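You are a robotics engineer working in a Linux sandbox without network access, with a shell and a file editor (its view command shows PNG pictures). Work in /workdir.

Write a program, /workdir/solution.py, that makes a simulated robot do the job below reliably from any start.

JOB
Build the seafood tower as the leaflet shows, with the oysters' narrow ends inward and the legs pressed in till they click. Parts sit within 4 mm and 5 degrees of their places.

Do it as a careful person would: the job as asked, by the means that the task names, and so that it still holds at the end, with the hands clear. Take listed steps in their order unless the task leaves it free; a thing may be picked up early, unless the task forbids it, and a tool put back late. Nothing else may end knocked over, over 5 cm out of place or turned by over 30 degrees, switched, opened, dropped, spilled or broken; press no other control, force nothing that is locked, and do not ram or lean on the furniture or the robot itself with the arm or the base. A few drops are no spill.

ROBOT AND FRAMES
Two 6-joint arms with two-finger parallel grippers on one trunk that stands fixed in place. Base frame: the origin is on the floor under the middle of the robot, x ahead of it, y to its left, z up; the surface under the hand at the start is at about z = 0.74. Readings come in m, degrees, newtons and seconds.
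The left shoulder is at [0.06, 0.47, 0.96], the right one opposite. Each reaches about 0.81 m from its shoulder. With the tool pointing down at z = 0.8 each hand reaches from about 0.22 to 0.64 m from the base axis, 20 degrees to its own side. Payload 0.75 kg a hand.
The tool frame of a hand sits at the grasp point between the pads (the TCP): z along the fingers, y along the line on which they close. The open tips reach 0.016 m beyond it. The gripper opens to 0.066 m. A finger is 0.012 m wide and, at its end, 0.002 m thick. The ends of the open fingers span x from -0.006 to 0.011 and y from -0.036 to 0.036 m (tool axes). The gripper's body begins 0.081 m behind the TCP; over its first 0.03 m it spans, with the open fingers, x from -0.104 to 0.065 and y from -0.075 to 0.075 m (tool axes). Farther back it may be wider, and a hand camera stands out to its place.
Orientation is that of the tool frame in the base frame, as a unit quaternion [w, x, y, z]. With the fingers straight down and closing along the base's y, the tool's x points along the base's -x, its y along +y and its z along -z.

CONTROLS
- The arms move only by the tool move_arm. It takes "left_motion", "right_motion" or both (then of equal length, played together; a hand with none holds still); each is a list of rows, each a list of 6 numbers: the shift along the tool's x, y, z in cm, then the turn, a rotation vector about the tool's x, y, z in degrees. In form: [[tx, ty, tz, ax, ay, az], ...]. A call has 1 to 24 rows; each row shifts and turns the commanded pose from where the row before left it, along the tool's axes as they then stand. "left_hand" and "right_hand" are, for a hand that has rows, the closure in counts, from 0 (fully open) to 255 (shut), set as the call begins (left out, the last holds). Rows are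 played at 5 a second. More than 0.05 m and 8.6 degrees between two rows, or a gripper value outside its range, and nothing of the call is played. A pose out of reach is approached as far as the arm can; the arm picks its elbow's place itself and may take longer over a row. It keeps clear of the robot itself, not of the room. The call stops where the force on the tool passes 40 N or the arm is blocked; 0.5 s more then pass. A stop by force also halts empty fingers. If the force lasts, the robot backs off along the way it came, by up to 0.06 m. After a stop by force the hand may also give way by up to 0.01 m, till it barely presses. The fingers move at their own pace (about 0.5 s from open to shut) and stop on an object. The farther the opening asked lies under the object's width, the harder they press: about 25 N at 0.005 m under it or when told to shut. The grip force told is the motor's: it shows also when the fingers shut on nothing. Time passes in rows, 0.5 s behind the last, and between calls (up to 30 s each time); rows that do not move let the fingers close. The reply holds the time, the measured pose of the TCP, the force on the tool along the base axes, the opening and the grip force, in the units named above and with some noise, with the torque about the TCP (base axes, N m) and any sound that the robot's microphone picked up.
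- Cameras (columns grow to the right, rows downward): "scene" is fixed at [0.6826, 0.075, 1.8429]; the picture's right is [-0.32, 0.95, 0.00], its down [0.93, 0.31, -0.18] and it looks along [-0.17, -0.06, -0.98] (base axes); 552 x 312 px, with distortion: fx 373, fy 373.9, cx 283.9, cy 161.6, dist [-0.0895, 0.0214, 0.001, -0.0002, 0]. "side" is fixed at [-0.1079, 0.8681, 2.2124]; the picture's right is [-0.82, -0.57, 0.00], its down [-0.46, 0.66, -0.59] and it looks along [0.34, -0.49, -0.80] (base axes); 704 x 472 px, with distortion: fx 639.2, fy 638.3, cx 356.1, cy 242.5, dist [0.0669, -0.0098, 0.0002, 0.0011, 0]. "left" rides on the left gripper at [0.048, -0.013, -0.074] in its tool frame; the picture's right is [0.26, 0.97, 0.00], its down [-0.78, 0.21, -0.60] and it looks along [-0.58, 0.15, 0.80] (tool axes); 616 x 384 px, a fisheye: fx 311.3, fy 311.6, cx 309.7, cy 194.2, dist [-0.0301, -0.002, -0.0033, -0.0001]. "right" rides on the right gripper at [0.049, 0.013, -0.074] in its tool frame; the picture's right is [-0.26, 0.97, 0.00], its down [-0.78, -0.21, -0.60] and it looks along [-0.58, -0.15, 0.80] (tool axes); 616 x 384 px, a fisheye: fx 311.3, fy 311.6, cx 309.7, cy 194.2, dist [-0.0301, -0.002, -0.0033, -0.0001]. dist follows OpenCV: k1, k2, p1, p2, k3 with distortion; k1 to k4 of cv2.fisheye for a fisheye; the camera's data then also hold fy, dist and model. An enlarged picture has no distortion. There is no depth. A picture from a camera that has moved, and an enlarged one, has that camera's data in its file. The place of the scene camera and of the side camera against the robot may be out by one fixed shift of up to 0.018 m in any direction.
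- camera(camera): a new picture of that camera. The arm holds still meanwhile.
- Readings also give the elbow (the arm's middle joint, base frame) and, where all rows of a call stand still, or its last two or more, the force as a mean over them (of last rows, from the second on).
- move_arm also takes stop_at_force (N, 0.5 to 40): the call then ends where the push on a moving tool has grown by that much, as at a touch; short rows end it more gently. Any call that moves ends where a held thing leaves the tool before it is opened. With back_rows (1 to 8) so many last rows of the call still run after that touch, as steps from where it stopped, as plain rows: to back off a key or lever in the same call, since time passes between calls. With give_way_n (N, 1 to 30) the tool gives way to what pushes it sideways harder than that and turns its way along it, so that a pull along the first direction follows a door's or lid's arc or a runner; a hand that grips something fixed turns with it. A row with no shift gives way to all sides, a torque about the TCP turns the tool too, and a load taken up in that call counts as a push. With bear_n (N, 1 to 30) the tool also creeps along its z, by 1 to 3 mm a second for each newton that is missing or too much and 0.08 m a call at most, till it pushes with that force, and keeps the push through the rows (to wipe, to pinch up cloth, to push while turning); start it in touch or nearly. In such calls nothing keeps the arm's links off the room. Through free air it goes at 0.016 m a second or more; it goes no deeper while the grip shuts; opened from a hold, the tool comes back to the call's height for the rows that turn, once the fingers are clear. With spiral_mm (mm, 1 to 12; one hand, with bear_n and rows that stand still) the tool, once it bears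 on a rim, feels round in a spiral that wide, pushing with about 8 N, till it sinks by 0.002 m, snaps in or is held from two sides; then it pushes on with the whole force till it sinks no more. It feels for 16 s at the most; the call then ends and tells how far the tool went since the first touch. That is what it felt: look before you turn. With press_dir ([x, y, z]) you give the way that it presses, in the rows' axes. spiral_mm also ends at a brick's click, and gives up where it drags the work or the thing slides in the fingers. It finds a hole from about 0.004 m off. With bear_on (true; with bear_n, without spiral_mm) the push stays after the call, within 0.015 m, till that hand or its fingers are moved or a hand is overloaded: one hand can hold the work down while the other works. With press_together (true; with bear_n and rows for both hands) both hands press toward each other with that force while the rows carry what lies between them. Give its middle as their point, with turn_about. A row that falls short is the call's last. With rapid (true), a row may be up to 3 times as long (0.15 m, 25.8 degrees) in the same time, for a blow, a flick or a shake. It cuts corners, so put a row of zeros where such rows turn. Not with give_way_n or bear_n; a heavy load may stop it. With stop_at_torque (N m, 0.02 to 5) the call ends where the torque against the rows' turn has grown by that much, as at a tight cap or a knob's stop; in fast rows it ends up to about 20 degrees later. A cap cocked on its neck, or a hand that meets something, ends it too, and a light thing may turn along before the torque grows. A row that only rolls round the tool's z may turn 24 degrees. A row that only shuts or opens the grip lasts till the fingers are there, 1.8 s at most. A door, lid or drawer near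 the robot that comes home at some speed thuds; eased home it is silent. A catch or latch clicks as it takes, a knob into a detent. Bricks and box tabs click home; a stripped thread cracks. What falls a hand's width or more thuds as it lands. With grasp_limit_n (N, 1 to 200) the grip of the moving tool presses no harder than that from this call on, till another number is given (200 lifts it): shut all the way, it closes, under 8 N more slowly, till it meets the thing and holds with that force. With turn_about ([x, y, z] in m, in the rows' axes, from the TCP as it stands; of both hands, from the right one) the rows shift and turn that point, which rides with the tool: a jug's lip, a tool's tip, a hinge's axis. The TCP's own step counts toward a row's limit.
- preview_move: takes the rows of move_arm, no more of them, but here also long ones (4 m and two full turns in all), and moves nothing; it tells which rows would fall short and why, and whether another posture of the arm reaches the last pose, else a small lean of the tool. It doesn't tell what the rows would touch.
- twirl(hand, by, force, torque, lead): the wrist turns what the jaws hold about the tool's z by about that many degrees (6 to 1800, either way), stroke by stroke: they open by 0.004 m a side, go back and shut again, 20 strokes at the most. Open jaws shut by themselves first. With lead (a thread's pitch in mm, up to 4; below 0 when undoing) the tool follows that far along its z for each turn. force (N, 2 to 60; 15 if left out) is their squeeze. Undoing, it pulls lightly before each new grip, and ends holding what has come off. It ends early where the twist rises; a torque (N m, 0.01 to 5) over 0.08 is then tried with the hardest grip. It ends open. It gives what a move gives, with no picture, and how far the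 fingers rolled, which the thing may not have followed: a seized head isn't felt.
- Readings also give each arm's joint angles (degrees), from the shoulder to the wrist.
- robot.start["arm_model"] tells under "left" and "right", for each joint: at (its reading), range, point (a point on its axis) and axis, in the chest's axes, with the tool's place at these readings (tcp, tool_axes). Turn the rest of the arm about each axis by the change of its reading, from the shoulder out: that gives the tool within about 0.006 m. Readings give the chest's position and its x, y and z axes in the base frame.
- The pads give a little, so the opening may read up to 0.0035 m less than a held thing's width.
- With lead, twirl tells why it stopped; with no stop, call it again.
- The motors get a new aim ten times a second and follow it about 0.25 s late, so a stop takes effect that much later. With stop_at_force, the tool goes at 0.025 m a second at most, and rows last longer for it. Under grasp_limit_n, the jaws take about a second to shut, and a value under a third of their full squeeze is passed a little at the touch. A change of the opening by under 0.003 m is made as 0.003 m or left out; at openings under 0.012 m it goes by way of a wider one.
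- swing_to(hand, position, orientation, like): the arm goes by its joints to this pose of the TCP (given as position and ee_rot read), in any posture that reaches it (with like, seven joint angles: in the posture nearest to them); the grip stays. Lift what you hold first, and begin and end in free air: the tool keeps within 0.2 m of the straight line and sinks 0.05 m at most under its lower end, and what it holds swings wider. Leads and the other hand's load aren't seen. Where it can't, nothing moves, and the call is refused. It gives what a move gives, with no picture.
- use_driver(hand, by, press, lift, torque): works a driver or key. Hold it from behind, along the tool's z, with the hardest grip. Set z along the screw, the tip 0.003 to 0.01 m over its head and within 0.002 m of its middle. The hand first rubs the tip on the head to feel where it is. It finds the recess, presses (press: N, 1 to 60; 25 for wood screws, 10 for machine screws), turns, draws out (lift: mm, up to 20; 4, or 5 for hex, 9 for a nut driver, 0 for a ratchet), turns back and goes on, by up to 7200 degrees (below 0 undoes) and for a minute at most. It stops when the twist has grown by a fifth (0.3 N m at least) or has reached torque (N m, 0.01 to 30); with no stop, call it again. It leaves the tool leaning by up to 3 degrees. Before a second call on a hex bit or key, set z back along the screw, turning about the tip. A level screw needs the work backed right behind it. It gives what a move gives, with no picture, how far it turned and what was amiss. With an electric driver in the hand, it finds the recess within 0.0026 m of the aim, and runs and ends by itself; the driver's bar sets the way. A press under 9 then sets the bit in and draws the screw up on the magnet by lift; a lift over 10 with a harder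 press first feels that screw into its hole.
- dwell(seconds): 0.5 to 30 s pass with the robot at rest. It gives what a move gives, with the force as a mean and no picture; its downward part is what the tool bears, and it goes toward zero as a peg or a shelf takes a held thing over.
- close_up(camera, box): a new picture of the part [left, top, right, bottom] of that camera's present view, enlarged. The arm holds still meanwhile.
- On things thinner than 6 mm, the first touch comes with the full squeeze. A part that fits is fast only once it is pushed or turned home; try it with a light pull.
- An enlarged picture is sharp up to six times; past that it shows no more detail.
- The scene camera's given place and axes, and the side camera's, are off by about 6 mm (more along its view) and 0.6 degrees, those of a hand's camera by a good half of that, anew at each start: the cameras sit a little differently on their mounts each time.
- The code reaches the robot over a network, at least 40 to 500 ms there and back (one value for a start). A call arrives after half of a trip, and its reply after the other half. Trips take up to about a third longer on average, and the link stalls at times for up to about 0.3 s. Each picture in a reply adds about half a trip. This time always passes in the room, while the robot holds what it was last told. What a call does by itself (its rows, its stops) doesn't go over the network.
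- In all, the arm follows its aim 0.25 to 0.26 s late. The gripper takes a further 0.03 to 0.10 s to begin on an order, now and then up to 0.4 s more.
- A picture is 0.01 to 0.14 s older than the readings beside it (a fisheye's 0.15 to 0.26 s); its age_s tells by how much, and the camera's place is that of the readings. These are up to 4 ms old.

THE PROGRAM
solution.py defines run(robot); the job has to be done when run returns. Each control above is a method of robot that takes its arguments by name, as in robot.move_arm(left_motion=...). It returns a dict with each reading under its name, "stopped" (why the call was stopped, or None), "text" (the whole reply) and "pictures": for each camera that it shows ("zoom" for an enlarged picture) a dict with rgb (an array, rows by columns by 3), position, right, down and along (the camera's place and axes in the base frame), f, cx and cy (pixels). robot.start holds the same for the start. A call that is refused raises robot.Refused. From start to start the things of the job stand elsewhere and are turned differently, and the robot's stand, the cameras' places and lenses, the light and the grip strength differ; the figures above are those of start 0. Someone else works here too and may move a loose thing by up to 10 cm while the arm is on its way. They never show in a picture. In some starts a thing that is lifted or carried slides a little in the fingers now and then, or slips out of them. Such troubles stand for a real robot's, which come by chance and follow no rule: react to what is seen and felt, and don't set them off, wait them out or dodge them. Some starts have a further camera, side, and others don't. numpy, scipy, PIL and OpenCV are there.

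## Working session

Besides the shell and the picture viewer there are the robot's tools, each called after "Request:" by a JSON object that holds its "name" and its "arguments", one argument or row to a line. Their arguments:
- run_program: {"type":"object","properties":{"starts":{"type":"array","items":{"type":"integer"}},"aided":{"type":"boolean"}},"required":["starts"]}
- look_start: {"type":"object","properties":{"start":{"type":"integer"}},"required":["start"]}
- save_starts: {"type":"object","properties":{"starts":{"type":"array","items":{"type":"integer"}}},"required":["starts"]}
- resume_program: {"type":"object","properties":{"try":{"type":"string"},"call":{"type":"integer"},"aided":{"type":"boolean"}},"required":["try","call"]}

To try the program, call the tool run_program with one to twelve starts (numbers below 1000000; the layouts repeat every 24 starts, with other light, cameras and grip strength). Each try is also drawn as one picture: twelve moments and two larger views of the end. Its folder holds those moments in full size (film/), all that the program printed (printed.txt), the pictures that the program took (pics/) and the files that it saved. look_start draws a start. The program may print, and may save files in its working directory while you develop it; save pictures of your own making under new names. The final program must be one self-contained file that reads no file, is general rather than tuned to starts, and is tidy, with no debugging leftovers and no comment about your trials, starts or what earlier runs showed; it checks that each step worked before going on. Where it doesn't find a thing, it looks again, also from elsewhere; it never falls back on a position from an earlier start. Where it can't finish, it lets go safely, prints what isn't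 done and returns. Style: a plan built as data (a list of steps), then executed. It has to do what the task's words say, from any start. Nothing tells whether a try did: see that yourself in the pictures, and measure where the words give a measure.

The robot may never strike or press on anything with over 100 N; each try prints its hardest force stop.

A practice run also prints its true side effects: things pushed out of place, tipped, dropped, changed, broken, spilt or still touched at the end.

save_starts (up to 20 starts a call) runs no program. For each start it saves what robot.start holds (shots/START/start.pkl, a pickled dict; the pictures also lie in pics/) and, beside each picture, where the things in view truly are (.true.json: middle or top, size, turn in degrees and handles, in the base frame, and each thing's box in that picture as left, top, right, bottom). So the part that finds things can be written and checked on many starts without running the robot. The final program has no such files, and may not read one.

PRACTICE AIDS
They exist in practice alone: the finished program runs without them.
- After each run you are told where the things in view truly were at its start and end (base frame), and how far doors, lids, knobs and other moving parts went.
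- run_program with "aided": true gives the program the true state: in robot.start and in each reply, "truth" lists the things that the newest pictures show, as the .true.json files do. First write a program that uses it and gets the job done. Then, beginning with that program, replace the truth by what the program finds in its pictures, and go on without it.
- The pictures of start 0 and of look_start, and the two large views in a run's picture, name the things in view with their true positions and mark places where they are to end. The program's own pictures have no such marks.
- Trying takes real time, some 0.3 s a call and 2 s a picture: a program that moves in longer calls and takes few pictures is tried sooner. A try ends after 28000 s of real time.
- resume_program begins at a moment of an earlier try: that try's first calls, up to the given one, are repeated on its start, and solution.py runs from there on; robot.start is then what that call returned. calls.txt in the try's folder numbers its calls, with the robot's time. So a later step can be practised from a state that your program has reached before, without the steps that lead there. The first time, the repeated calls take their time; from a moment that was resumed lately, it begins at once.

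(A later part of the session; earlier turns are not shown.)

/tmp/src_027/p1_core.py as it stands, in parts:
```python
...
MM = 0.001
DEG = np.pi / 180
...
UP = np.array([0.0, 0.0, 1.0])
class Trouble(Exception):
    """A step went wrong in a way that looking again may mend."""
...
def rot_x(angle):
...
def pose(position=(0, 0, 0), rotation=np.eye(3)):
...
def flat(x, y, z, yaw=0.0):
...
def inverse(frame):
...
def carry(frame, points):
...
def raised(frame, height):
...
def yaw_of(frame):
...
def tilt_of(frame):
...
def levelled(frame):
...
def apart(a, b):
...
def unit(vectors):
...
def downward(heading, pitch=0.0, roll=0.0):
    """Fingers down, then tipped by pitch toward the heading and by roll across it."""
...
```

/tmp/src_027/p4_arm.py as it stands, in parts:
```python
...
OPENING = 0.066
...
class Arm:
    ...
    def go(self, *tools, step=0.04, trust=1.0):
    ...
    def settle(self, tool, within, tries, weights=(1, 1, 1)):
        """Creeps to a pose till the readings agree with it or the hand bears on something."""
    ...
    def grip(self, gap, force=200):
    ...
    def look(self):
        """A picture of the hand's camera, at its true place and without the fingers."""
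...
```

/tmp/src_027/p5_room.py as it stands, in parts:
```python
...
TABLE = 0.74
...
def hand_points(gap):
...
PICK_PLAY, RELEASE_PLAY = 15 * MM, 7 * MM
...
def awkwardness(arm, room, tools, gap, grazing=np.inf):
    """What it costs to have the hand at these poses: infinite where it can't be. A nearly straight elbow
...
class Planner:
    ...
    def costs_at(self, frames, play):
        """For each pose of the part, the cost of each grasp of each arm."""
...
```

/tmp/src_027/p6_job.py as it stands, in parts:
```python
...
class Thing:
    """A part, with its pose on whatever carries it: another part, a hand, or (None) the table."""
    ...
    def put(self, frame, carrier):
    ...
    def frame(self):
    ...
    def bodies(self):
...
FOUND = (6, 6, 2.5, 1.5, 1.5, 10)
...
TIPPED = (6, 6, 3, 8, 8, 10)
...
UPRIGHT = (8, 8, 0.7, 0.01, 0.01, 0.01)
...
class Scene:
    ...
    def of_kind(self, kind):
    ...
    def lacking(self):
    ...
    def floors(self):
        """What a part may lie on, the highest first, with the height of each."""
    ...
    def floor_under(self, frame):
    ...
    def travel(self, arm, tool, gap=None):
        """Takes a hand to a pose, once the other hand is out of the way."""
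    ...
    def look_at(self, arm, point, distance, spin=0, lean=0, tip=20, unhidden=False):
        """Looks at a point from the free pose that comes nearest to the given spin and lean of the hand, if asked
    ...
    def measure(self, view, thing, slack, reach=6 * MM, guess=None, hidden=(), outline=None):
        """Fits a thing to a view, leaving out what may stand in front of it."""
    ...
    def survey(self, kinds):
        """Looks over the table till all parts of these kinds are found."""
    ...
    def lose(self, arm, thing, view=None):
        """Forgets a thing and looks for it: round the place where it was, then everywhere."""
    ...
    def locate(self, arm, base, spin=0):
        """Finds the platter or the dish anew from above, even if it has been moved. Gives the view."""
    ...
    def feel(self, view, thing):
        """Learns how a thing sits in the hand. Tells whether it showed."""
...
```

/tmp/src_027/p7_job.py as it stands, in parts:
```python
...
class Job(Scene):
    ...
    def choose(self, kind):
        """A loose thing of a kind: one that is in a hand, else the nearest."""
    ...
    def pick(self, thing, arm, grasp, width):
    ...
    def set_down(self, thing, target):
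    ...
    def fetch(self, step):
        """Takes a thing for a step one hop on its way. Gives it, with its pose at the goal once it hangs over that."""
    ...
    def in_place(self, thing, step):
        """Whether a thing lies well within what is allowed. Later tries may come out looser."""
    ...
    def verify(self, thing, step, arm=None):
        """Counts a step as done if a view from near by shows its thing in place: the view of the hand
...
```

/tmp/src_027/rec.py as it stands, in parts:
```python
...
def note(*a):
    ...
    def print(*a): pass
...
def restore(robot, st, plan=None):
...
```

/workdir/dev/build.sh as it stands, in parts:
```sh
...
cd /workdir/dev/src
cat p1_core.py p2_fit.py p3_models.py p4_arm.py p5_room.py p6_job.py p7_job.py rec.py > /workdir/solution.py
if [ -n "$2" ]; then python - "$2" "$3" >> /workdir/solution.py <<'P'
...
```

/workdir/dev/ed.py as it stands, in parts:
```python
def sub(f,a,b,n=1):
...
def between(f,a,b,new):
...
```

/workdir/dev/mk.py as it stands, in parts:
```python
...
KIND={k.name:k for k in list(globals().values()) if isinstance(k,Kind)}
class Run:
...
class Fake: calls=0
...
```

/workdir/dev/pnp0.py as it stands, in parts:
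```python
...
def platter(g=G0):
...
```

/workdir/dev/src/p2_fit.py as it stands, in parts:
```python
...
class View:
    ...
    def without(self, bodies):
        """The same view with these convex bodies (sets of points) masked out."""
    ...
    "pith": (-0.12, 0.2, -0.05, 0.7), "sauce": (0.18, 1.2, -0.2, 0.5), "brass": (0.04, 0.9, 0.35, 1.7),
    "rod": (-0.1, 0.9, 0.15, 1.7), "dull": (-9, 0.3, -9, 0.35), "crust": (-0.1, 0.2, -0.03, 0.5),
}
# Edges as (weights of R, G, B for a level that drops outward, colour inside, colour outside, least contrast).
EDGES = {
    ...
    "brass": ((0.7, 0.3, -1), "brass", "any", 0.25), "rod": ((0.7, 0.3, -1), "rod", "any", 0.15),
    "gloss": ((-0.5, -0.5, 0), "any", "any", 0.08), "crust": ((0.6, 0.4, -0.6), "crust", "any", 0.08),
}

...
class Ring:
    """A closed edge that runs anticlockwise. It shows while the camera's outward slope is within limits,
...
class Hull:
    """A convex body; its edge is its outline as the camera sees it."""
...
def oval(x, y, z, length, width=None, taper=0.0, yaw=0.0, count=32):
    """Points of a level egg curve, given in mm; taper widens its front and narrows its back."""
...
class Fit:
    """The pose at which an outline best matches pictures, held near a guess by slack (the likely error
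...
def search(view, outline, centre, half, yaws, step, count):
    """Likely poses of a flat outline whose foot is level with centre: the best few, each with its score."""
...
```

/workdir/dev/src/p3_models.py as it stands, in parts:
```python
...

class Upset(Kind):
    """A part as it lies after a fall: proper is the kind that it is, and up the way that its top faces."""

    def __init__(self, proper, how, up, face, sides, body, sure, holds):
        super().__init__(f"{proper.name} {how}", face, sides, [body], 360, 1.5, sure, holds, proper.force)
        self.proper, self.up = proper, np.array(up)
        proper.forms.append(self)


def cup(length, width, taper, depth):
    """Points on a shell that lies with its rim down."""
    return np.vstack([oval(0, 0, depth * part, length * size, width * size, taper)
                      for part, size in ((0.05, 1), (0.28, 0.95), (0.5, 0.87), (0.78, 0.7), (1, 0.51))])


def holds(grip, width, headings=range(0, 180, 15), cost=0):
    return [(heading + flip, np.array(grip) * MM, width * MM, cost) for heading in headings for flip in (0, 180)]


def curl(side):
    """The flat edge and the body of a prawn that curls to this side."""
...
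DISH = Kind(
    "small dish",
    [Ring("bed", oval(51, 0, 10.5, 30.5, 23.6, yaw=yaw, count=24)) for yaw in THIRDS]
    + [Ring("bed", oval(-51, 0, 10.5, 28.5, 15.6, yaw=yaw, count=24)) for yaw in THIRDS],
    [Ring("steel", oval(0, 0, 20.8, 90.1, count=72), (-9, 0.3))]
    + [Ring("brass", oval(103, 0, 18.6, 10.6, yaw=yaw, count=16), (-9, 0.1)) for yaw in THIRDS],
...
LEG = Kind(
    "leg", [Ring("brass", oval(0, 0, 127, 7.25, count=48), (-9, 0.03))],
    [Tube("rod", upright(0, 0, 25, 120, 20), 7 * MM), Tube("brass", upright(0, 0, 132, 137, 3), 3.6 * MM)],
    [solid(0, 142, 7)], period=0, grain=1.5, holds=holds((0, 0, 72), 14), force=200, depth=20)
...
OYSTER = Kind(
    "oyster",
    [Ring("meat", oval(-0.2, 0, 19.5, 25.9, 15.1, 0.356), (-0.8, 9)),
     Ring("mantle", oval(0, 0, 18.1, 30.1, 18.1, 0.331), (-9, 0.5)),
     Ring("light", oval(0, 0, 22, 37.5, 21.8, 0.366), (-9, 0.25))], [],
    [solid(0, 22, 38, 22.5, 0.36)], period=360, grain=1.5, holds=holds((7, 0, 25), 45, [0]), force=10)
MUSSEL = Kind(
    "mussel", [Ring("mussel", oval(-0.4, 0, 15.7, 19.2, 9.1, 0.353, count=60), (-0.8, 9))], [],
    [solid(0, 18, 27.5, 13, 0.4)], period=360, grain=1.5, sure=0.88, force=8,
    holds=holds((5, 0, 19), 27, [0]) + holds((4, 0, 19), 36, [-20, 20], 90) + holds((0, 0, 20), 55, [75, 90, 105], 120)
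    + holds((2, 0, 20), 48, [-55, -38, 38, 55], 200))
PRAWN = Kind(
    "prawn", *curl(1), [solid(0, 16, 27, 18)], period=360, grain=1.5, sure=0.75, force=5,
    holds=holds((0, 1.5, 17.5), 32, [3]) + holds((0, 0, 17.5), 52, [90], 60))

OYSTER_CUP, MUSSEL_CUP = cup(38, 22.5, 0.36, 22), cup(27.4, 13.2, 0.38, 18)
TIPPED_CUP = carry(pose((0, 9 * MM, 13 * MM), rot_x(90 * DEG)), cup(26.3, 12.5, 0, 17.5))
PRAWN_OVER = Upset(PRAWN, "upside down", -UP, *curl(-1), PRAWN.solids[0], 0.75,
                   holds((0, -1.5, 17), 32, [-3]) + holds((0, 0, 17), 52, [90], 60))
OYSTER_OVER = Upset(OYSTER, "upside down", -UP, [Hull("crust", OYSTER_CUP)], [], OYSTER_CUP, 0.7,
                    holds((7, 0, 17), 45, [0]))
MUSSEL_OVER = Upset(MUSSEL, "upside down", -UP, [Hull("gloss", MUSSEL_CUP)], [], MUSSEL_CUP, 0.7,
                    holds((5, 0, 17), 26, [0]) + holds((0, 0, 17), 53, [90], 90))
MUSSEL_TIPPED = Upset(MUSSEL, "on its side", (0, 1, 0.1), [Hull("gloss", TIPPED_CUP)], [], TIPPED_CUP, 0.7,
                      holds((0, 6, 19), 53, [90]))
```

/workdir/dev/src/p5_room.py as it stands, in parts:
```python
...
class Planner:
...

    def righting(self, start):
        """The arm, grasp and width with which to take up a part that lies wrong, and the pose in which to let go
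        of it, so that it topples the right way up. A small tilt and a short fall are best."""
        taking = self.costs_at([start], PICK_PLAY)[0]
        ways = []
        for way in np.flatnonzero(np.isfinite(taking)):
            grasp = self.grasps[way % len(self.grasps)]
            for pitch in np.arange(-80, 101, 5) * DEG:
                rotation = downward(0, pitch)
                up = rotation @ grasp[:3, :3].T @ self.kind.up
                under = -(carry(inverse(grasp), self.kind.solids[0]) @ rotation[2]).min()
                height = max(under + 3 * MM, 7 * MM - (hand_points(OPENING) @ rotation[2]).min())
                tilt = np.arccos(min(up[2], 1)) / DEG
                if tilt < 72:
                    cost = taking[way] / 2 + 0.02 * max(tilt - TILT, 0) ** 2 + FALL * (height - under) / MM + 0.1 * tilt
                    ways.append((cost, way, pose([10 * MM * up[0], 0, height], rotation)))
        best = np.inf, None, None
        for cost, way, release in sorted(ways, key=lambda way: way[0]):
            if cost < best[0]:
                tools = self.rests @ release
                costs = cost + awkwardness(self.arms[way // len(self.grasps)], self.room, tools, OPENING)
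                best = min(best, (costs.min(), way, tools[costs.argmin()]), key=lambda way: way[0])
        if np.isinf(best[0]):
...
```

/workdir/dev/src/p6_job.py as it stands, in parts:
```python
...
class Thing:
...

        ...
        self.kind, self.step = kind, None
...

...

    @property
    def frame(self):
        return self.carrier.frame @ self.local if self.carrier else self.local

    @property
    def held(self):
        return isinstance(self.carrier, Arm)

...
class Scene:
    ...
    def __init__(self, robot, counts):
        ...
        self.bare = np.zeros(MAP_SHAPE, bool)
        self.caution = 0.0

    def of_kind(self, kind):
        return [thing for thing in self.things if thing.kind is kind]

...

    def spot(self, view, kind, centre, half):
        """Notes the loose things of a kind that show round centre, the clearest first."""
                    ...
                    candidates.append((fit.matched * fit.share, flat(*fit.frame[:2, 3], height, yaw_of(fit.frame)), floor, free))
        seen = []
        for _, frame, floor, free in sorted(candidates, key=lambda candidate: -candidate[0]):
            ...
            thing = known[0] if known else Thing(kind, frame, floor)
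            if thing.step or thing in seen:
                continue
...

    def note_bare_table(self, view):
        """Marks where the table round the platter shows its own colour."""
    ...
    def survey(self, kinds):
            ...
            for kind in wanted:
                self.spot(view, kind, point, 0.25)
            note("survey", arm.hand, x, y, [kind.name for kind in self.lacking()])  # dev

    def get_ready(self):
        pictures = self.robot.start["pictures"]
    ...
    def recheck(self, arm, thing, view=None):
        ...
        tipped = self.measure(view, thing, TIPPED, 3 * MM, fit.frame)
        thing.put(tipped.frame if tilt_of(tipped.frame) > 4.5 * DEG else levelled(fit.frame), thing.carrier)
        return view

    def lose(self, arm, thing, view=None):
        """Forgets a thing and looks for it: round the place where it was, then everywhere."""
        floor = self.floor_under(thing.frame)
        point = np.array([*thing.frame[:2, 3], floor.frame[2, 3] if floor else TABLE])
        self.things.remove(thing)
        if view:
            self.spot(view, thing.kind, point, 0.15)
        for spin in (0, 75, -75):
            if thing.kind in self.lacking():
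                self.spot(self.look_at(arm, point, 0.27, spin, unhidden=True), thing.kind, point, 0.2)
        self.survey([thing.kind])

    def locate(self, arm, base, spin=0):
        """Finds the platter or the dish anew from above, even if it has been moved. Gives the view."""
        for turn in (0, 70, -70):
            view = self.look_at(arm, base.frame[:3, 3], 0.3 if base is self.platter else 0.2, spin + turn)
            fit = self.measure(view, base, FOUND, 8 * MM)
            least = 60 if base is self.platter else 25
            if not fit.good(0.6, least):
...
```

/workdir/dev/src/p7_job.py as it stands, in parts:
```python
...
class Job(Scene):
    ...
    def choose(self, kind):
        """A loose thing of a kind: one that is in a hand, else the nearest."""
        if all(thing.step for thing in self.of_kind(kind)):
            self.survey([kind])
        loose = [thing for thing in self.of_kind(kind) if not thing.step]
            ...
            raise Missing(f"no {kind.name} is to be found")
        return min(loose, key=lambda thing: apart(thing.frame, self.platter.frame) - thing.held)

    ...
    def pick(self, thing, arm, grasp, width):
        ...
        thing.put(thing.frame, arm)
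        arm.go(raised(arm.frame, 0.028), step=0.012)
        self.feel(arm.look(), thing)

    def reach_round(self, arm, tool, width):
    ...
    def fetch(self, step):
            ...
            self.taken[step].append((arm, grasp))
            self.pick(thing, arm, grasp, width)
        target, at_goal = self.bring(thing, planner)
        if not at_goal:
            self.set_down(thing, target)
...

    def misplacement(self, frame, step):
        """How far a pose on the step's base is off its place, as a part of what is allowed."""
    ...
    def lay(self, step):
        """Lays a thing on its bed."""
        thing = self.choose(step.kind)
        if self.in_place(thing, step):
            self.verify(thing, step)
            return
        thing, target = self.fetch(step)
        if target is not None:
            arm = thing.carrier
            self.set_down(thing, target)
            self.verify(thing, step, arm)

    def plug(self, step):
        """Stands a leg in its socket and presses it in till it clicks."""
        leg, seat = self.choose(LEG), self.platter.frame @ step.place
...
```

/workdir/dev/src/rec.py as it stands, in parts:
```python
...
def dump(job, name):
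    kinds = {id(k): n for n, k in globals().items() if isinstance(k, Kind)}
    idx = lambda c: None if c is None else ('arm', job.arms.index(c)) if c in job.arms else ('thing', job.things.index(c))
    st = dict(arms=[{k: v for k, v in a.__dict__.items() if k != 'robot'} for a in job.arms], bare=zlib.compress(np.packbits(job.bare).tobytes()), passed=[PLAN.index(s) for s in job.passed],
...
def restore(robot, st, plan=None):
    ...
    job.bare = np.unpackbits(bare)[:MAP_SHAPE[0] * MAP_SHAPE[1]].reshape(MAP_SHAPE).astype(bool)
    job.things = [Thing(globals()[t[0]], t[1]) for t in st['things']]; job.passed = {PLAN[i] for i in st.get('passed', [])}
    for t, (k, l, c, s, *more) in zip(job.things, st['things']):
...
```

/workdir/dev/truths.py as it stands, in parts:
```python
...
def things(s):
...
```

View /workdir/viz/a.png

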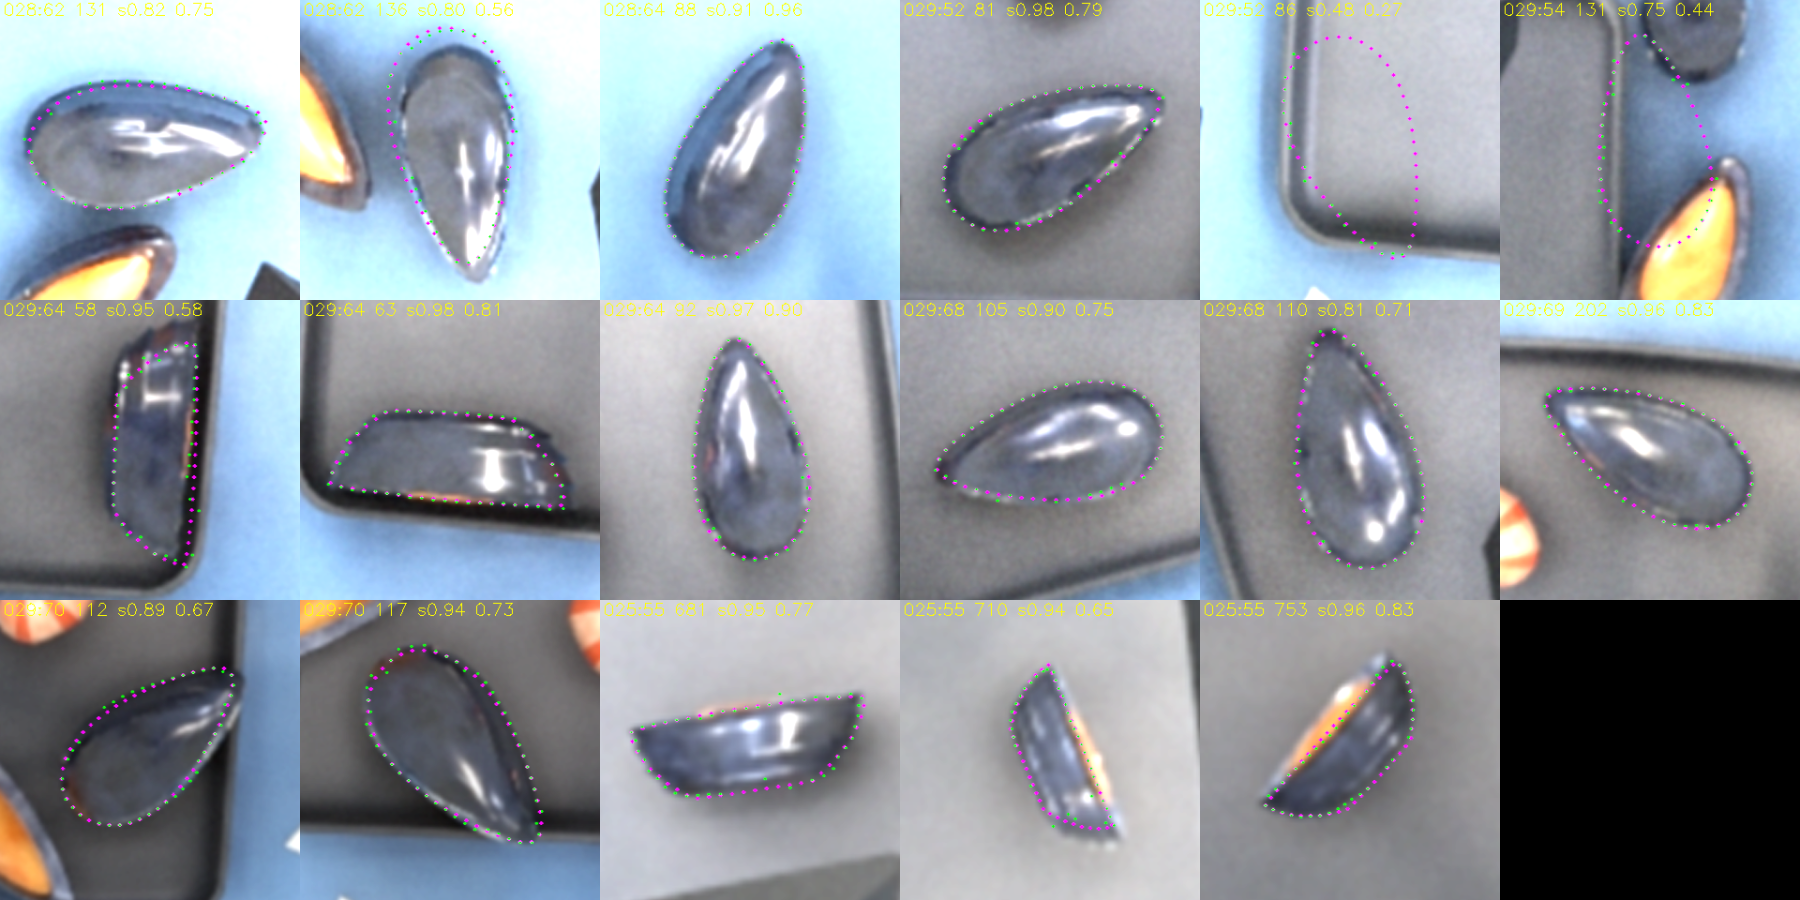

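```bash
cd /workdir/dev; cat > e.py <<'E'
from ed import *
sub('p2_fit.py','''    "gloss": ((-0.5, -0.5, 0), "any", "any", 0.08), "crust": ((0.6, 0.4, -0.6), "crust", "any", 0.08),
''','''    "crust": ((0.6, 0.4, -0.6), "crust", "any", 0.08), "gloss": (None, "any", "any", 0.08),
    "slate": (None, "slate", "slate", -1),
''')
sub('p2_fit.py',''' "crust": (-0.1, 0.2, -0.03, 0.5),''',''' "crust": (-0.1, 0.2, -0.03, 0.5),
    "slate": (-0.13, 0.06, -0.5, -0.06),''')
sub('p2_fit.py','''# Edges as (weights of R, G, B for a level that drops outward, colour inside, colour outside, least contrast).''',
'''# Edges as (weights of R, G, B for a level that drops outward or None for any change, colour inside, colour outside,
# least contrast).''')
between('p3_models.py','class Upset(Kind):','def holds(','''class Upset(Kind):
    """A part as it lies after a fall: proper is the kind that it is, and up the way that its top faces.
    A glossy shell has no clear edge, so its colour is searched for too."""

    def __init__(self, proper, how, up, face, sides, body, holds):
        super().__init__(f"{proper.name} {how}", face, sides, [body], 360, 1, holds=holds, force=proper.force)
        self.proper, self.up = proper, np.array(up)
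        if face[0].edge == "gloss":
            self.face = face + [Ring("slate", 0.6 * face[0].points[::2] + 0.4 * body.mean(0))]
        proper.forms.append(self)


def cup(length, width, taper, depth):
    """Points on a shell that lies with its rim down."""
    return np.vstack([oval(0, 0, depth * part, length * size, width * size, taper)
                      for part, size in ((0.05, 1), (0.28, 0.95), (0.5, 0.87), (0.78, 0.72), (1, 0.55))])


''')
between('p3_models.py','OYSTER_CUP, MUSSEL_CUP','','''OYSTER_CUP, MUSSEL_CUP = cup(38, 22.5, 0.36, 22), cup(27.4, 13.2, 0.38, 18)
TIPPED_CUP = carry(pose((0, 9 * MM, 13 * MM), rot_x(90 * DEG)), cup(26.8, 12.5, 0, 18))
PRAWN_OVER = Upset(PRAWN, "upside down", -UP, *curl(-1), PRAWN.solids[0],
                   holds((0, -1.5, 17), 32, [-3]) + holds((0, 0, 17), 52, [90], 60))
OYSTER_OVER = Upset(OYSTER, "upside down", -UP, [Hull("crust", OYSTER_CUP)], [], OYSTER_CUP, holds((7, 0, 17), 45, [0]))
MUSSEL_OVER = Upset(MUSSEL, "upside down", -UP, [Hull("gloss", MUSSEL_CUP)], [], MUSSEL_CUP,
                    holds((5, 0, 17), 26, [0]) + holds((0, 0, 17), 53, [90], 90))
MUSSEL_TIPPED = Upset(MUSSEL, "on its side", (0, 1, 0.1), [Hull("gloss", TIPPED_CUP)], [], TIPPED_CUP,
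                      holds((0, 6, 19), 53, [90]))
MUSSEL_LEANING = [
    Upset(MUSSEL, "leaning", lean[:3, 2], [Ring("mussel", carry(lean, MUSSEL.face[0].points))], [],
          carry(lean, MUSSEL_CUP * [1, 1, -1] + 18 * MM * UP), holds((5, 0, 18), 25, [0]) + holds((0, 0, 20), 53, [90], 90))
    for lean in (pose(12 * MM * UP, rot_x(roll * DEG)) @ pose(-9 * MM * UP) for roll in (-50, 50))]
''')
between('p6_job.py','    def spot(self','        seen = []','''    def likenesses(self, view, kind, centre, half, count):
        """Where things round centre look like a kind: score, pose, floor, and the view without other kinds."""
        others = [body for thing in self.things if thing.kind is not kind or thing.step
                  for body in thing.bodies() if np.ptp(body[:, 0]) < 0.1]
        yaws = np.arange(-kind.period / 2, kind.period / 2, 6 * DEG) if kind.period else [0.0]
        for floor, height in self.floors()[0 if self.surveyed and not kind.depth else -1:]:
            middle = np.array([*(centre if floor is None else floor.frame[:3, 3])[:2], height])
            if np.abs(middle - centre)[:2].max() < half + 0.1:
                free = view.without([body for body in others if body[:, 2].max() > height])
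                for score, guess in search(free, kind.face, middle, half if floor is None else 0.15, yaws, kind.grain, count):
                    if score > 0.25 and (kind is DISH or self.floor_under(raised(guess, 0.02 * (floor is None))) is floor):
                        yield score, guess, floor, free

    def spot(self, view, kind, centre, half):
        """Notes the loose things of a kind that show round centre, the clearest first."""
        candidates = []
        for _, guess, floor, free in self.likenesses(view, kind, centre, half, 14):
            fit = Fit([free], kind.outline, guess, UPRIGHT if kind is LEG else FOUND, 2.5 * kind.grain + 2 * MM)
            candidates.append((fit.matched * fit.share, flat(*fit.frame[:2, 3], guess[2, 3], yaw_of(fit.frame)), floor, free))
''')
sub('p6_job.py','''    def note_bare_table(self''','''    def hunt(self, arm, view, kind, centre, half):
        """Takes a near look at what most resembles a lacking part in a view, however it may lie."""
        def likeliest(view, centre, half, shunned):
            found = [(form, *likeness) for form in kind.forms for likeness in self.likenesses(view, form, centre, half, 4)
                     if likeness[0] > 0.55 and all(apart(likeness[1], frame) > 15 * MM for frame in shunned)]
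            return sorted(found, key=lambda likeness: -likeness[1])

        known = [thing.frame for thing in self.of_kind(kind)]
        for form, score, where, _, _ in likeliest(view, centre, half, known + self.examined)[:1]:
            note("hunt", form.name, score, where[:3, 3] / MM)  # dev
            self.examined.append(where)
            near, fits = self.look_at(arm, raised(where, 0.01)[:3, 3], 0.16, unhidden=True), []
            for form, score, guess, floor, free in likeliest(near, where[:3, 3], 0.05, known)[:5]:
                thing = Thing(form, guess, floor)
                fit = self.measure(free, thing, TIPPED, 3 * MM)
                note("  near", form.name, score, fit.share, fit.shown)  # dev
                thing.put(fit.frame if form is kind else levelled(fit.frame), floor)
                fits.append((score * fit.share * (fit.shown > 0.6), thing))
            if fits and max(quality for quality, _ in fits) > 0.48:
                self.things.append(max(fits, key=lambda fit: fit[0])[1])

    def note_bare_table(self''')
sub('p6_job.py','''        return [thing for thing in self.things if thing.kind is kind]''','''        return [thing for thing in self.things if thing.kind.proper is kind]''')
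sub('p6_job.py','''        self.caution = 0.0
''','''        self.caution, self.examined = 0.0, []
''')
sub('p6_job.py','''                self.spot(view, kind, point, 0.25)
''','''                self.spot(view, kind, point, 0.25)
                if self.surveyed and kind in self.lacking():
                    self.hunt(arm, view, kind, point, 0.25)
''')
between('p6_job.py','    def lose(self','    def locate(','''    def lose(self, arm, thing, view=None):
        """Forgets a thing and looks for it: round the place where it was, then everywhere."""
        floor, kind, views = self.floor_under(thing.frame), thing.kind.proper, []
        point = np.array([*thing.frame[:2, 3], floor.frame[2, 3] if floor else TABLE])
        self.things.remove(thing)
        self.examined = []
        if view:
            self.spot(view, kind, point, 0.15)
        for spin in (0, 75, -75):
            if kind in self.lacking():
                views.append(self.look_at(arm, point, 0.27, spin, unhidden=True))
                self.spot(views[-1], kind, point, 0.2)
        for view in views * 2:
            if kind in self.lacking():
                self.hunt(arm, view, kind, point, 0.2)
        self.survey([kind])

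''')
sub('p6_job.py','''        thing.put(tipped.frame if tilt_of(tipped.frame) > 4.5 * DEG else levelled(fit.frame), thing.carrier)''',
'''        tilted = tilt_of(tipped.frame) > 4.5 * DEG and not thing.upset
        thing.put(tipped.frame if tilted else levelled(fit.frame), thing.carrier)''')
sub('p6_job.py','''    @property
    def slipped(self):''','''    @property
    def upset(self):
        return self.kind is not self.kind.proper

    @property
    def slipped(self):''')
sub('p6_job.py','''            if thing.step or thing in seen:''','''            if thing.step or thing.upset or thing in seen:''')
between('p5_room.py','    def righting(self','','''    def ways_to_take(self, start):
        """Cost, arm, grasp and width of all the ways to take the part up."""
        costs = self.costs_at([start], PICK_PLAY).reshape(len(self.arms), -1)
        return [(costs[hand, i], self.arms[hand], self.grasps[i], self.widths[i]) for hand, i in np.argwhere(costs < np.inf)]

    def righting(self, ways):
        """The best of these ways to hold a part that lies wrong, and the pose in which to let go of it so that it
        topples the right way up. A small tilt and a short fall are best."""
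        options = []
        for way in ways:
            strain, _, grasp, _ = way
            for pitch in np.arange(-80, 101, 5) * DEG:
                rotation = downward(0, pitch)
                up = rotation @ grasp[:3, :3].T @ unit(self.kind.up)
                under = -(carry(inverse(grasp), self.kind.solids[0]) @ rotation[2]).min()
                height = max(under + 3 * MM, 9 * MM - (hand_points(OPENING) @ rotation[2]).min())
                tilt = np.arccos(np.clip(up[2], -1, 1)) / DEG
                if tilt < 72:
                    cost = strain / 2 + 0.02 * max(tilt - 15, 0) ** 2 + 0.1 * tilt + (height - under) / MM
                    options.append((cost, way, pose([10 * MM * up[0], 0, height], rotation)))
        least, best = np.inf, None
        for cost, way, release in sorted(options, key=lambda option: option[0]):
            if cost < least:
                tools = self.rests @ release
                costs = cost + awkwardness(way[1], self.room, tools, OPENING)
                if costs.min() < least:
                    least, best = costs.min(), (way, tools[costs.argmin()])
        if best is None:
            raise Trouble(f"there is no way to turn the {self.kind.name}")
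        note("plan", "right", self.kind.name, best[0][1].hand, round(np.arcsin(best[0][2][2, 0]) / DEG), np.arctan2(-best[1][2, 0], -best[1][2, 2]) / DEG, "tilt", np.arccos(min(1, (best[1][:3, :3] @ best[0][2][:3, :3].T @ self.kind.up)[2])) / DEG, best[1][:3, 3] / MM, best[0][0], least)  # dev
        return best
''')
sub('p7_job.py','''        arm.go(raised(arm.frame, 0.028), step=0.012)
        self.feel(arm.look(), thing)
''','''        arm.go(raised(arm.frame, 0.028), step=0.012)
''')
sub('p7_job.py','''            self.pick(thing, arm, grasp, width)
        target, at_goal''','''            self.pick(thing, arm, grasp, width)
            self.feel(arm.look(), thing)
        target, at_goal''')
sub('p7_job.py','''        """A loose thing of a kind: one that is in a hand, else the nearest."""
        if all(thing.step for thing in self.of_kind(kind)):
''','''        """A loose thing of a kind: one that is in a hand, else the nearest that lies the right way up."""
        if all(thing.step for thing in self.of_kind(kind)):
            self.examined = []
''')
sub('p7_job.py','''apart(thing.frame, self.platter.frame) - thing.held)''','''apart(thing.frame, self.platter.frame) + thing.upset - 2 * thing.held)''')
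sub('p7_job.py','''    def misplacement(self''','''    def turn_over(self, thing, step):
        """Turns a thing that lies wrong the right way up over the table, and looks how it has come to lie."""
        planner = self.planner(thing, [], self.taken[step])
        if not thing.held:
            _, arm, grasp, width = planner.righting(planner.ways_to_take(thing.frame))[0]
            self.taken[step].append((arm, grasp))
            self.pick(thing, arm, grasp, width)
        arm = thing.carrier
        release = planner.righting([(0, arm, inverse(thing.local), arm.gap)])[1]
        self.travel(arm, raised(release, 0.02))
        arm.settle(release, 3 * MM, 2)
        arm.grip(OPENING)
        thing.put(flat(*thing.frame[:2, 3], TABLE), None)
        arm.go(raised(arm.frame, 0.04))
        self.lose(arm, thing)

    def misplacement(self''')
sub('p7_job.py','''        thing = self.choose(step.kind)
        if self.in_place(thing, step):
            self.verify(thing, step)
            return
        thing, target = self.fetch(step)
        if target is not None:
            arm = thing.carrier
            self.set_down(thing, target)
            self.verify(thing, step, arm)
''','''        thing = self.choose(step.kind)
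        if thing.upset:
            self.turn_over(thing, step)
        elif self.in_place(thing, step):
            self.verify(thing, step)
        else:
            thing, target = self.fetch(step)
            if target is not None:
                arm = thing.carrier
                self.set_down(thing, target)
                self.verify(thing, step, arm)
''')
sub('rec.py','''    kinds = {id(k): n for n, k in globals().items() if isinstance(k, Kind)}
''','''    kinds = {id(k): n for n, k in globals().items() if isinstance(k, Kind)} | {id(k): f'MUSSEL_LEANING[{i}]' for i, k in enumerate(MUSSEL_LEANING)}
''')
sub('rec.py','Thing(globals()[t[0]], t[1])','Thing(eval(t[0]), t[1])')
E
python e.py; cat >> mk.py <<'E'
KIND['mussel leaning']=MUSSEL_LEANING[0]
E
cat > t_u9.py <<'E'
from upset import *
import time
C=[]
for r in sorted(glob.glob('/workdir/runs/02[89]_*')):
    R=Run(r.split('/')[-1]); S=[o for n,k,o in R.log if n=='state' and 'arms' in o]
    for f in R.fits:
        if f['reach']==0 and 'truth' in f:
            st=min((s for s in S if s['call']>=f['pic']),key=lambda s:s['call']); job=restore(Fake(),copy.deepcopy(st)); t=f['truth']; p=np.array(t['centre'])
            job.things.remove(min(job.of_kind(MUSSEL),key=lambda m:np.linalg.norm(m.frame[:2,3]-p[:2])))
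            v=R.view(f); d=np.linalg.norm(v.frame[:3,3]-p); t0=time.time()
            known=[m.frame for m in job.of_kind(MUSSEL)]
            L=sorted([(s,form,g,free) for form in MUSSEL.forms for s,g,fl,free in job.likenesses(v,form,p,.2 if d>.2 else .1,4) if all(apart(g,k)>.015 for k in known)],key=lambda l:-l[0])
            o=[]
            for s,form,g,free in L[:5]:
                fit=job.measure(free,Thing(form,g),TIPPED,3*MM); o.append((s,fit.share,form.name[7:11],np.linalg.norm(g[:2,3]-p[:2])/MM))
            if d<.2: o.sort(key=lambda x:-x[0]*x[1])
            print(r[-11:],f['pic'],t['tilt'],f'{d:.2f}',' | '.join(f'{n} {s:.2f} {sh:.2f} e{e:.0f}' for s,sh,n,e in o[:3]),f'{time.time()-t0:.1f}s')
E
OMP_NUM_THREADS=1 python t_u9.py
```

```text
028_start62 127 180 0.27 on i 0.89 0.54 e23 | upsi 0.86 0.56 e16 | on i 0.60 0.39 e16 3.4s
028_start62 129 180 0.27 upsi 0.89 0.90 e21 | on i 0.89 0.52 e23 | upsi 0.62 0.48 e9 3.7s
028_start62 131 180 0.16 on i 0.90 0.54 e21 | upsi 0.89 0.34 e17 | upsi 0.61 0.41 e5 0.9s
028_start62 133 180 0.16 upsi 0.90 0.54 e18 | on i 0.88 0.50 e18 | upsi 0.63 0.49 e4 1.0s
028_start62 136 180 0.15 upsi 0.94 0.58 e18 | on i 0.88 0.58 e18 | upsi 0.60 0.52 e12 1.1s
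028_start64 82 180 0.27 upsi 0.91 1.00 e9 | on i 0.89 0.60 e4 | upsi 0.59 0.46 e13 3.7s
028_start64 84 180 0.27 upsi 0.94 1.00 e8 | on i 0.94 0.65 e5 | upsi 0.60 0.52 e14 3.9s
028_start64 86 180 0.16 on i 0.89 0.58 e5 | upsi 0.91 0.46 e14 | upsi 0.57 0.33 e19 1.1s
028_start64 88 180 0.16 upsi 0.92 0.94 e9 | on i 0.94 0.60 e5 | upsi 0.64 0.46 e14 1.2s
028_start64 91 180 0.15 upsi 0.95 0.65 e6 | on i 0.93 0.58 e4 | on i 0.57 0.44 e80 1.0s
029_start52 74 180 0.27 upsi 0.96 0.81 e21 | on i 0.86 0.46 e21 | on i 0.71 0.35 e51 3.4s
029_start52 76 180 0.27 upsi 0.92 0.77 e21 | on i 0.86 0.69 e21 | upsi 0.74 0.41 e137 3.6s
029_start52 79 180 0.33 upsi 0.89 0.92 e21 | on i 0.80 0.44 e23 | on i 0.75 0.17 e192 3.7s
029_start52 81 180 0.16 upsi 0.98 0.79 e21 | on i 0.91 0.58 e21 | on i 0.74 0.50 e20 0.9s
029_start52 83 180 0.16 upsi 0.94 0.69 e19 | on i 0.86 0.48 e20 | upsi 0.75 0.50 e30 1.3s
029_start52 86 180 0.15 on i 0.65 0.59 e56 | on i 0.71 0.44 e19 | upsi 0.62 0.47 e57 0.9s
029_start54 122 180 0.27 upsi 0.95 0.90 e12 | on i 0.95 0.67 e12 | upsi 0.74 0.62 e13 3.7s
029_start54 124 180 0.27 on i 0.93 0.50 e12 | upsi 0.90 0.52 e11 | upsi 0.74 0.48 e16 3.7s
029_start54 127 180 0.33 on i 0.92 0.67 e9 | upsi 0.90 0.71 e11 | upsi 0.75 0.52 e15 3.7s
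029_start54 129 180 0.15 upsi 0.91 0.56 e9 | on i 0.90 0.50 e8 | on i 0.70 0.42 e19 1.0s
029_start54 131 180 0.16 on i 0.92 0.46 e11 | upsi 0.87 0.48 e11 | upsi 0.68 0.50 e42 1.0s
029_start54 134 180 0.15 upsi 0.89 0.81 e13 | on i 0.89 0.60 e10 | on i 0.77 0.54 e22 1.0s
029_start64 51 83 0.27 on i 0.94 0.73 e8 | upsi 0.85 0.65 e20 | upsi 0.82 0.54 e6 3.8s
029_start64 53 83 0.27 on i 0.93 0.77 e5 | upsi 0.83 0.62 e20 | on i 0.79 0.60 e21 3.5s
029_start64 56 83 0.33 on i 0.87 0.60 e16 | on i 0.82 0.69 e3 | upsi 0.81 0.58 e17 3.3s
029_start64 58 83 0.16 on i 0.97 0.85 e7 | upsi 0.93 0.50 e17 | upsi 0.82 0.50 e6 0.8s
029_start64 60 83 0.16 on i 0.97 0.77 e5 | upsi 0.87 0.56 e16 | on i 0.66 0.65 e14 1.4s
029_start64 63 83 0.15 on i 0.95 0.57 e16 | on i 0.89 0.60 e4 | upsi 0.91 0.48 e21 1.0s
029_start64 83 180 0.27 on i 0.94 0.60 e116 | upsi 0.94 0.83 e6 | on i 0.90 0.56 e6 3.5s
029_start64 85 180 0.27 upsi 0.98 0.90 e5 | on i 0.91 0.65 e5 | upsi 0.70 0.60 e16 4.0s
029_start64 88 180 0.33 upsi 0.93 0.92 e5 | on i 0.85 0.67 e6 | on i 0.66 0.13 e121 3.7s
029_start64 90 180 0.16 upsi 0.98 0.90 e8 | on i 0.91 0.54 e8 | upsi 0.69 0.44 e17 1.1s
029_start64 92 180 0.16 upsi 0.98 0.75 e5 | on i 0.92 0.48 e6 | upsi 0.68 0.46 e16 1.0s
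029_start64 95 180 0.15 upsi 0.97 0.79 e7 | on i 0.90 0.67 e6 | on i 0.60 0.52 e92 1.0s
029_start68 98 180 0.27 upsi 0.87 0.81 e13 | on i 0.83 0.52 e14 | on i 0.65 0.48 e81 3.8s
029_start68 100 180 0.27 upsi 0.90 0.81 e12 | on i 0.85 0.35 e12 | upsi 0.82 0.31 e193 3.6s
029_start68 103 180 0.33 on i 0.81 0.58 e17 | upsi 0.81 0.77 e14 | upsi 0.80 0.38 e193 3.6s
029_start68 105 180 0.16 upsi 0.93 0.77 e12 | on i 0.88 0.50 e17 | on i 0.63 0.42 e15 1.0s
029_start68 107 180 0.16 upsi 0.94 0.77 e11 | on i 0.91 0.50 e11 | upsi 0.64 0.42 e22 1.0s
029_start68 110 180 0.15 upsi 0.92 0.73 e16 | on i 0.86 0.50 e15 | on i 0.66 0.40 e81 0.9s
029_start69 90 59 0.27  0.97 1.00 e45 |  0.93 0.60 e8 | lean 0.80 1.00 e3 3.4s
029_start69 92 59 0.27  0.96 1.00 e46 |  0.93 0.55 e7 | lean 0.90 1.00 e13 3.5s
029_start69 95 59 0.33  0.96 1.00 e45 | lean 0.95 1.00 e3 | lean 0.95 1.00 e13 3.4s
029_start69 97 59 0.16  0.83 1.00 e44 | lean 0.81 1.00 e3 | lean 0.79 0.72 e13 0.9s
029_start69 99 59 0.16  0.98 1.00 e46 | lean 0.96 1.00 e11 | lean 0.95 1.00 e3 0.9s
029_start69 102 59 0.15 lean 0.98 1.00 e14 | lean 0.98 1.00 e4 |  0.98 1.00 e44 0.9s
029_start69 193 180 0.27 on i 0.88 0.58 e5 | upsi 0.86 0.77 e6 | on i 0.80 0.65 e23 3.4s
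029_start69 195 180 0.27 upsi 0.88 0.90 e4 | on i 0.75 0.52 e5 | on i 0.72 0.42 e24 3.0s
029_start69 198 180 0.33 upsi 0.88 0.69 e6 | on i 0.82 0.52 e4 | on i 0.75 0.35 e22 3.3s
029_start69 200 180 0.16 upsi 0.94 0.71 e5 | on i 0.88 0.56 e4 | upsi 0.78 0.56 e20 0.9s
029_start69 202 180 0.16 upsi 0.94 0.90 e4 | on i 0.81 0.46 e5 | on i 0.66 0.42 e19 0.9s
029_start69 205 180 0.15 upsi 0.95 0.75 e5 | on i 0.91 0.56 e7 | on i 0.78 0.54 e23 0.9s
029_start70 71 63 0.27 lean 0.95 0.92 e13 | lean 0.95 1.00 e14 |  0.87 0.55 e13 3.2s
029_start70 73 63 0.26 lean 0.96 1.00 e12 | lean 0.96 1.00 e15 |  0.85 0.55 e13 3.5s
029_start70 76 63 0.33 lean 0.91 0.93 e11 | lean 0.90 0.95 e14 | on i 0.78 0.58 e21 3.5s
029_start70 78 63 0.16 lean 0.90 1.00 e16 | lean 0.90 0.65 e15 |  0.90 0.47 e14 1.0s
029_start70 80 63 0.16 lean 0.97 1.00 e12 | lean 0.97 1.00 e15 | on i 0.77 0.56 e23 1.0s
029_start70 83 63 0.15 lean 0.90 1.00 e13 | lean 0.93 0.87 e12 | on i 0.81 0.44 e31 1.0s
029_start70 105 168 0.27 upsi 0.94 0.83 e18 | on i 0.91 0.56 e15 | on i 0.78 0.48 e60 3.4s
029_start70 107 168 0.26 upsi 0.88 0.73 e16 | on i 0.82 0.54 e15 | on i 0.72 0.41 e62 3.2s
029_start70 110 168 0.33 upsi 0.90 0.88 e16 | on i 0.84 0.62 e16 | on i 0.76 0.45 e62 3.4s
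029_start70 112 168 0.16 upsi 0.95 0.54 e18 | on i 0.87 0.48 e15 | upsi 0.71 0.44 e33 0.9s
029_start70 114 168 0.16 upsi 0.91 0.69 e16 | on i 0.86 0.46 e12 | on i 0.75 0.49 e25 0.9s
029_start70 117 168 0.15 upsi 0.95 0.60 e18 | on i 0.87 0.54 e15 | on i 0.74 0.55 e55 0.9s
```

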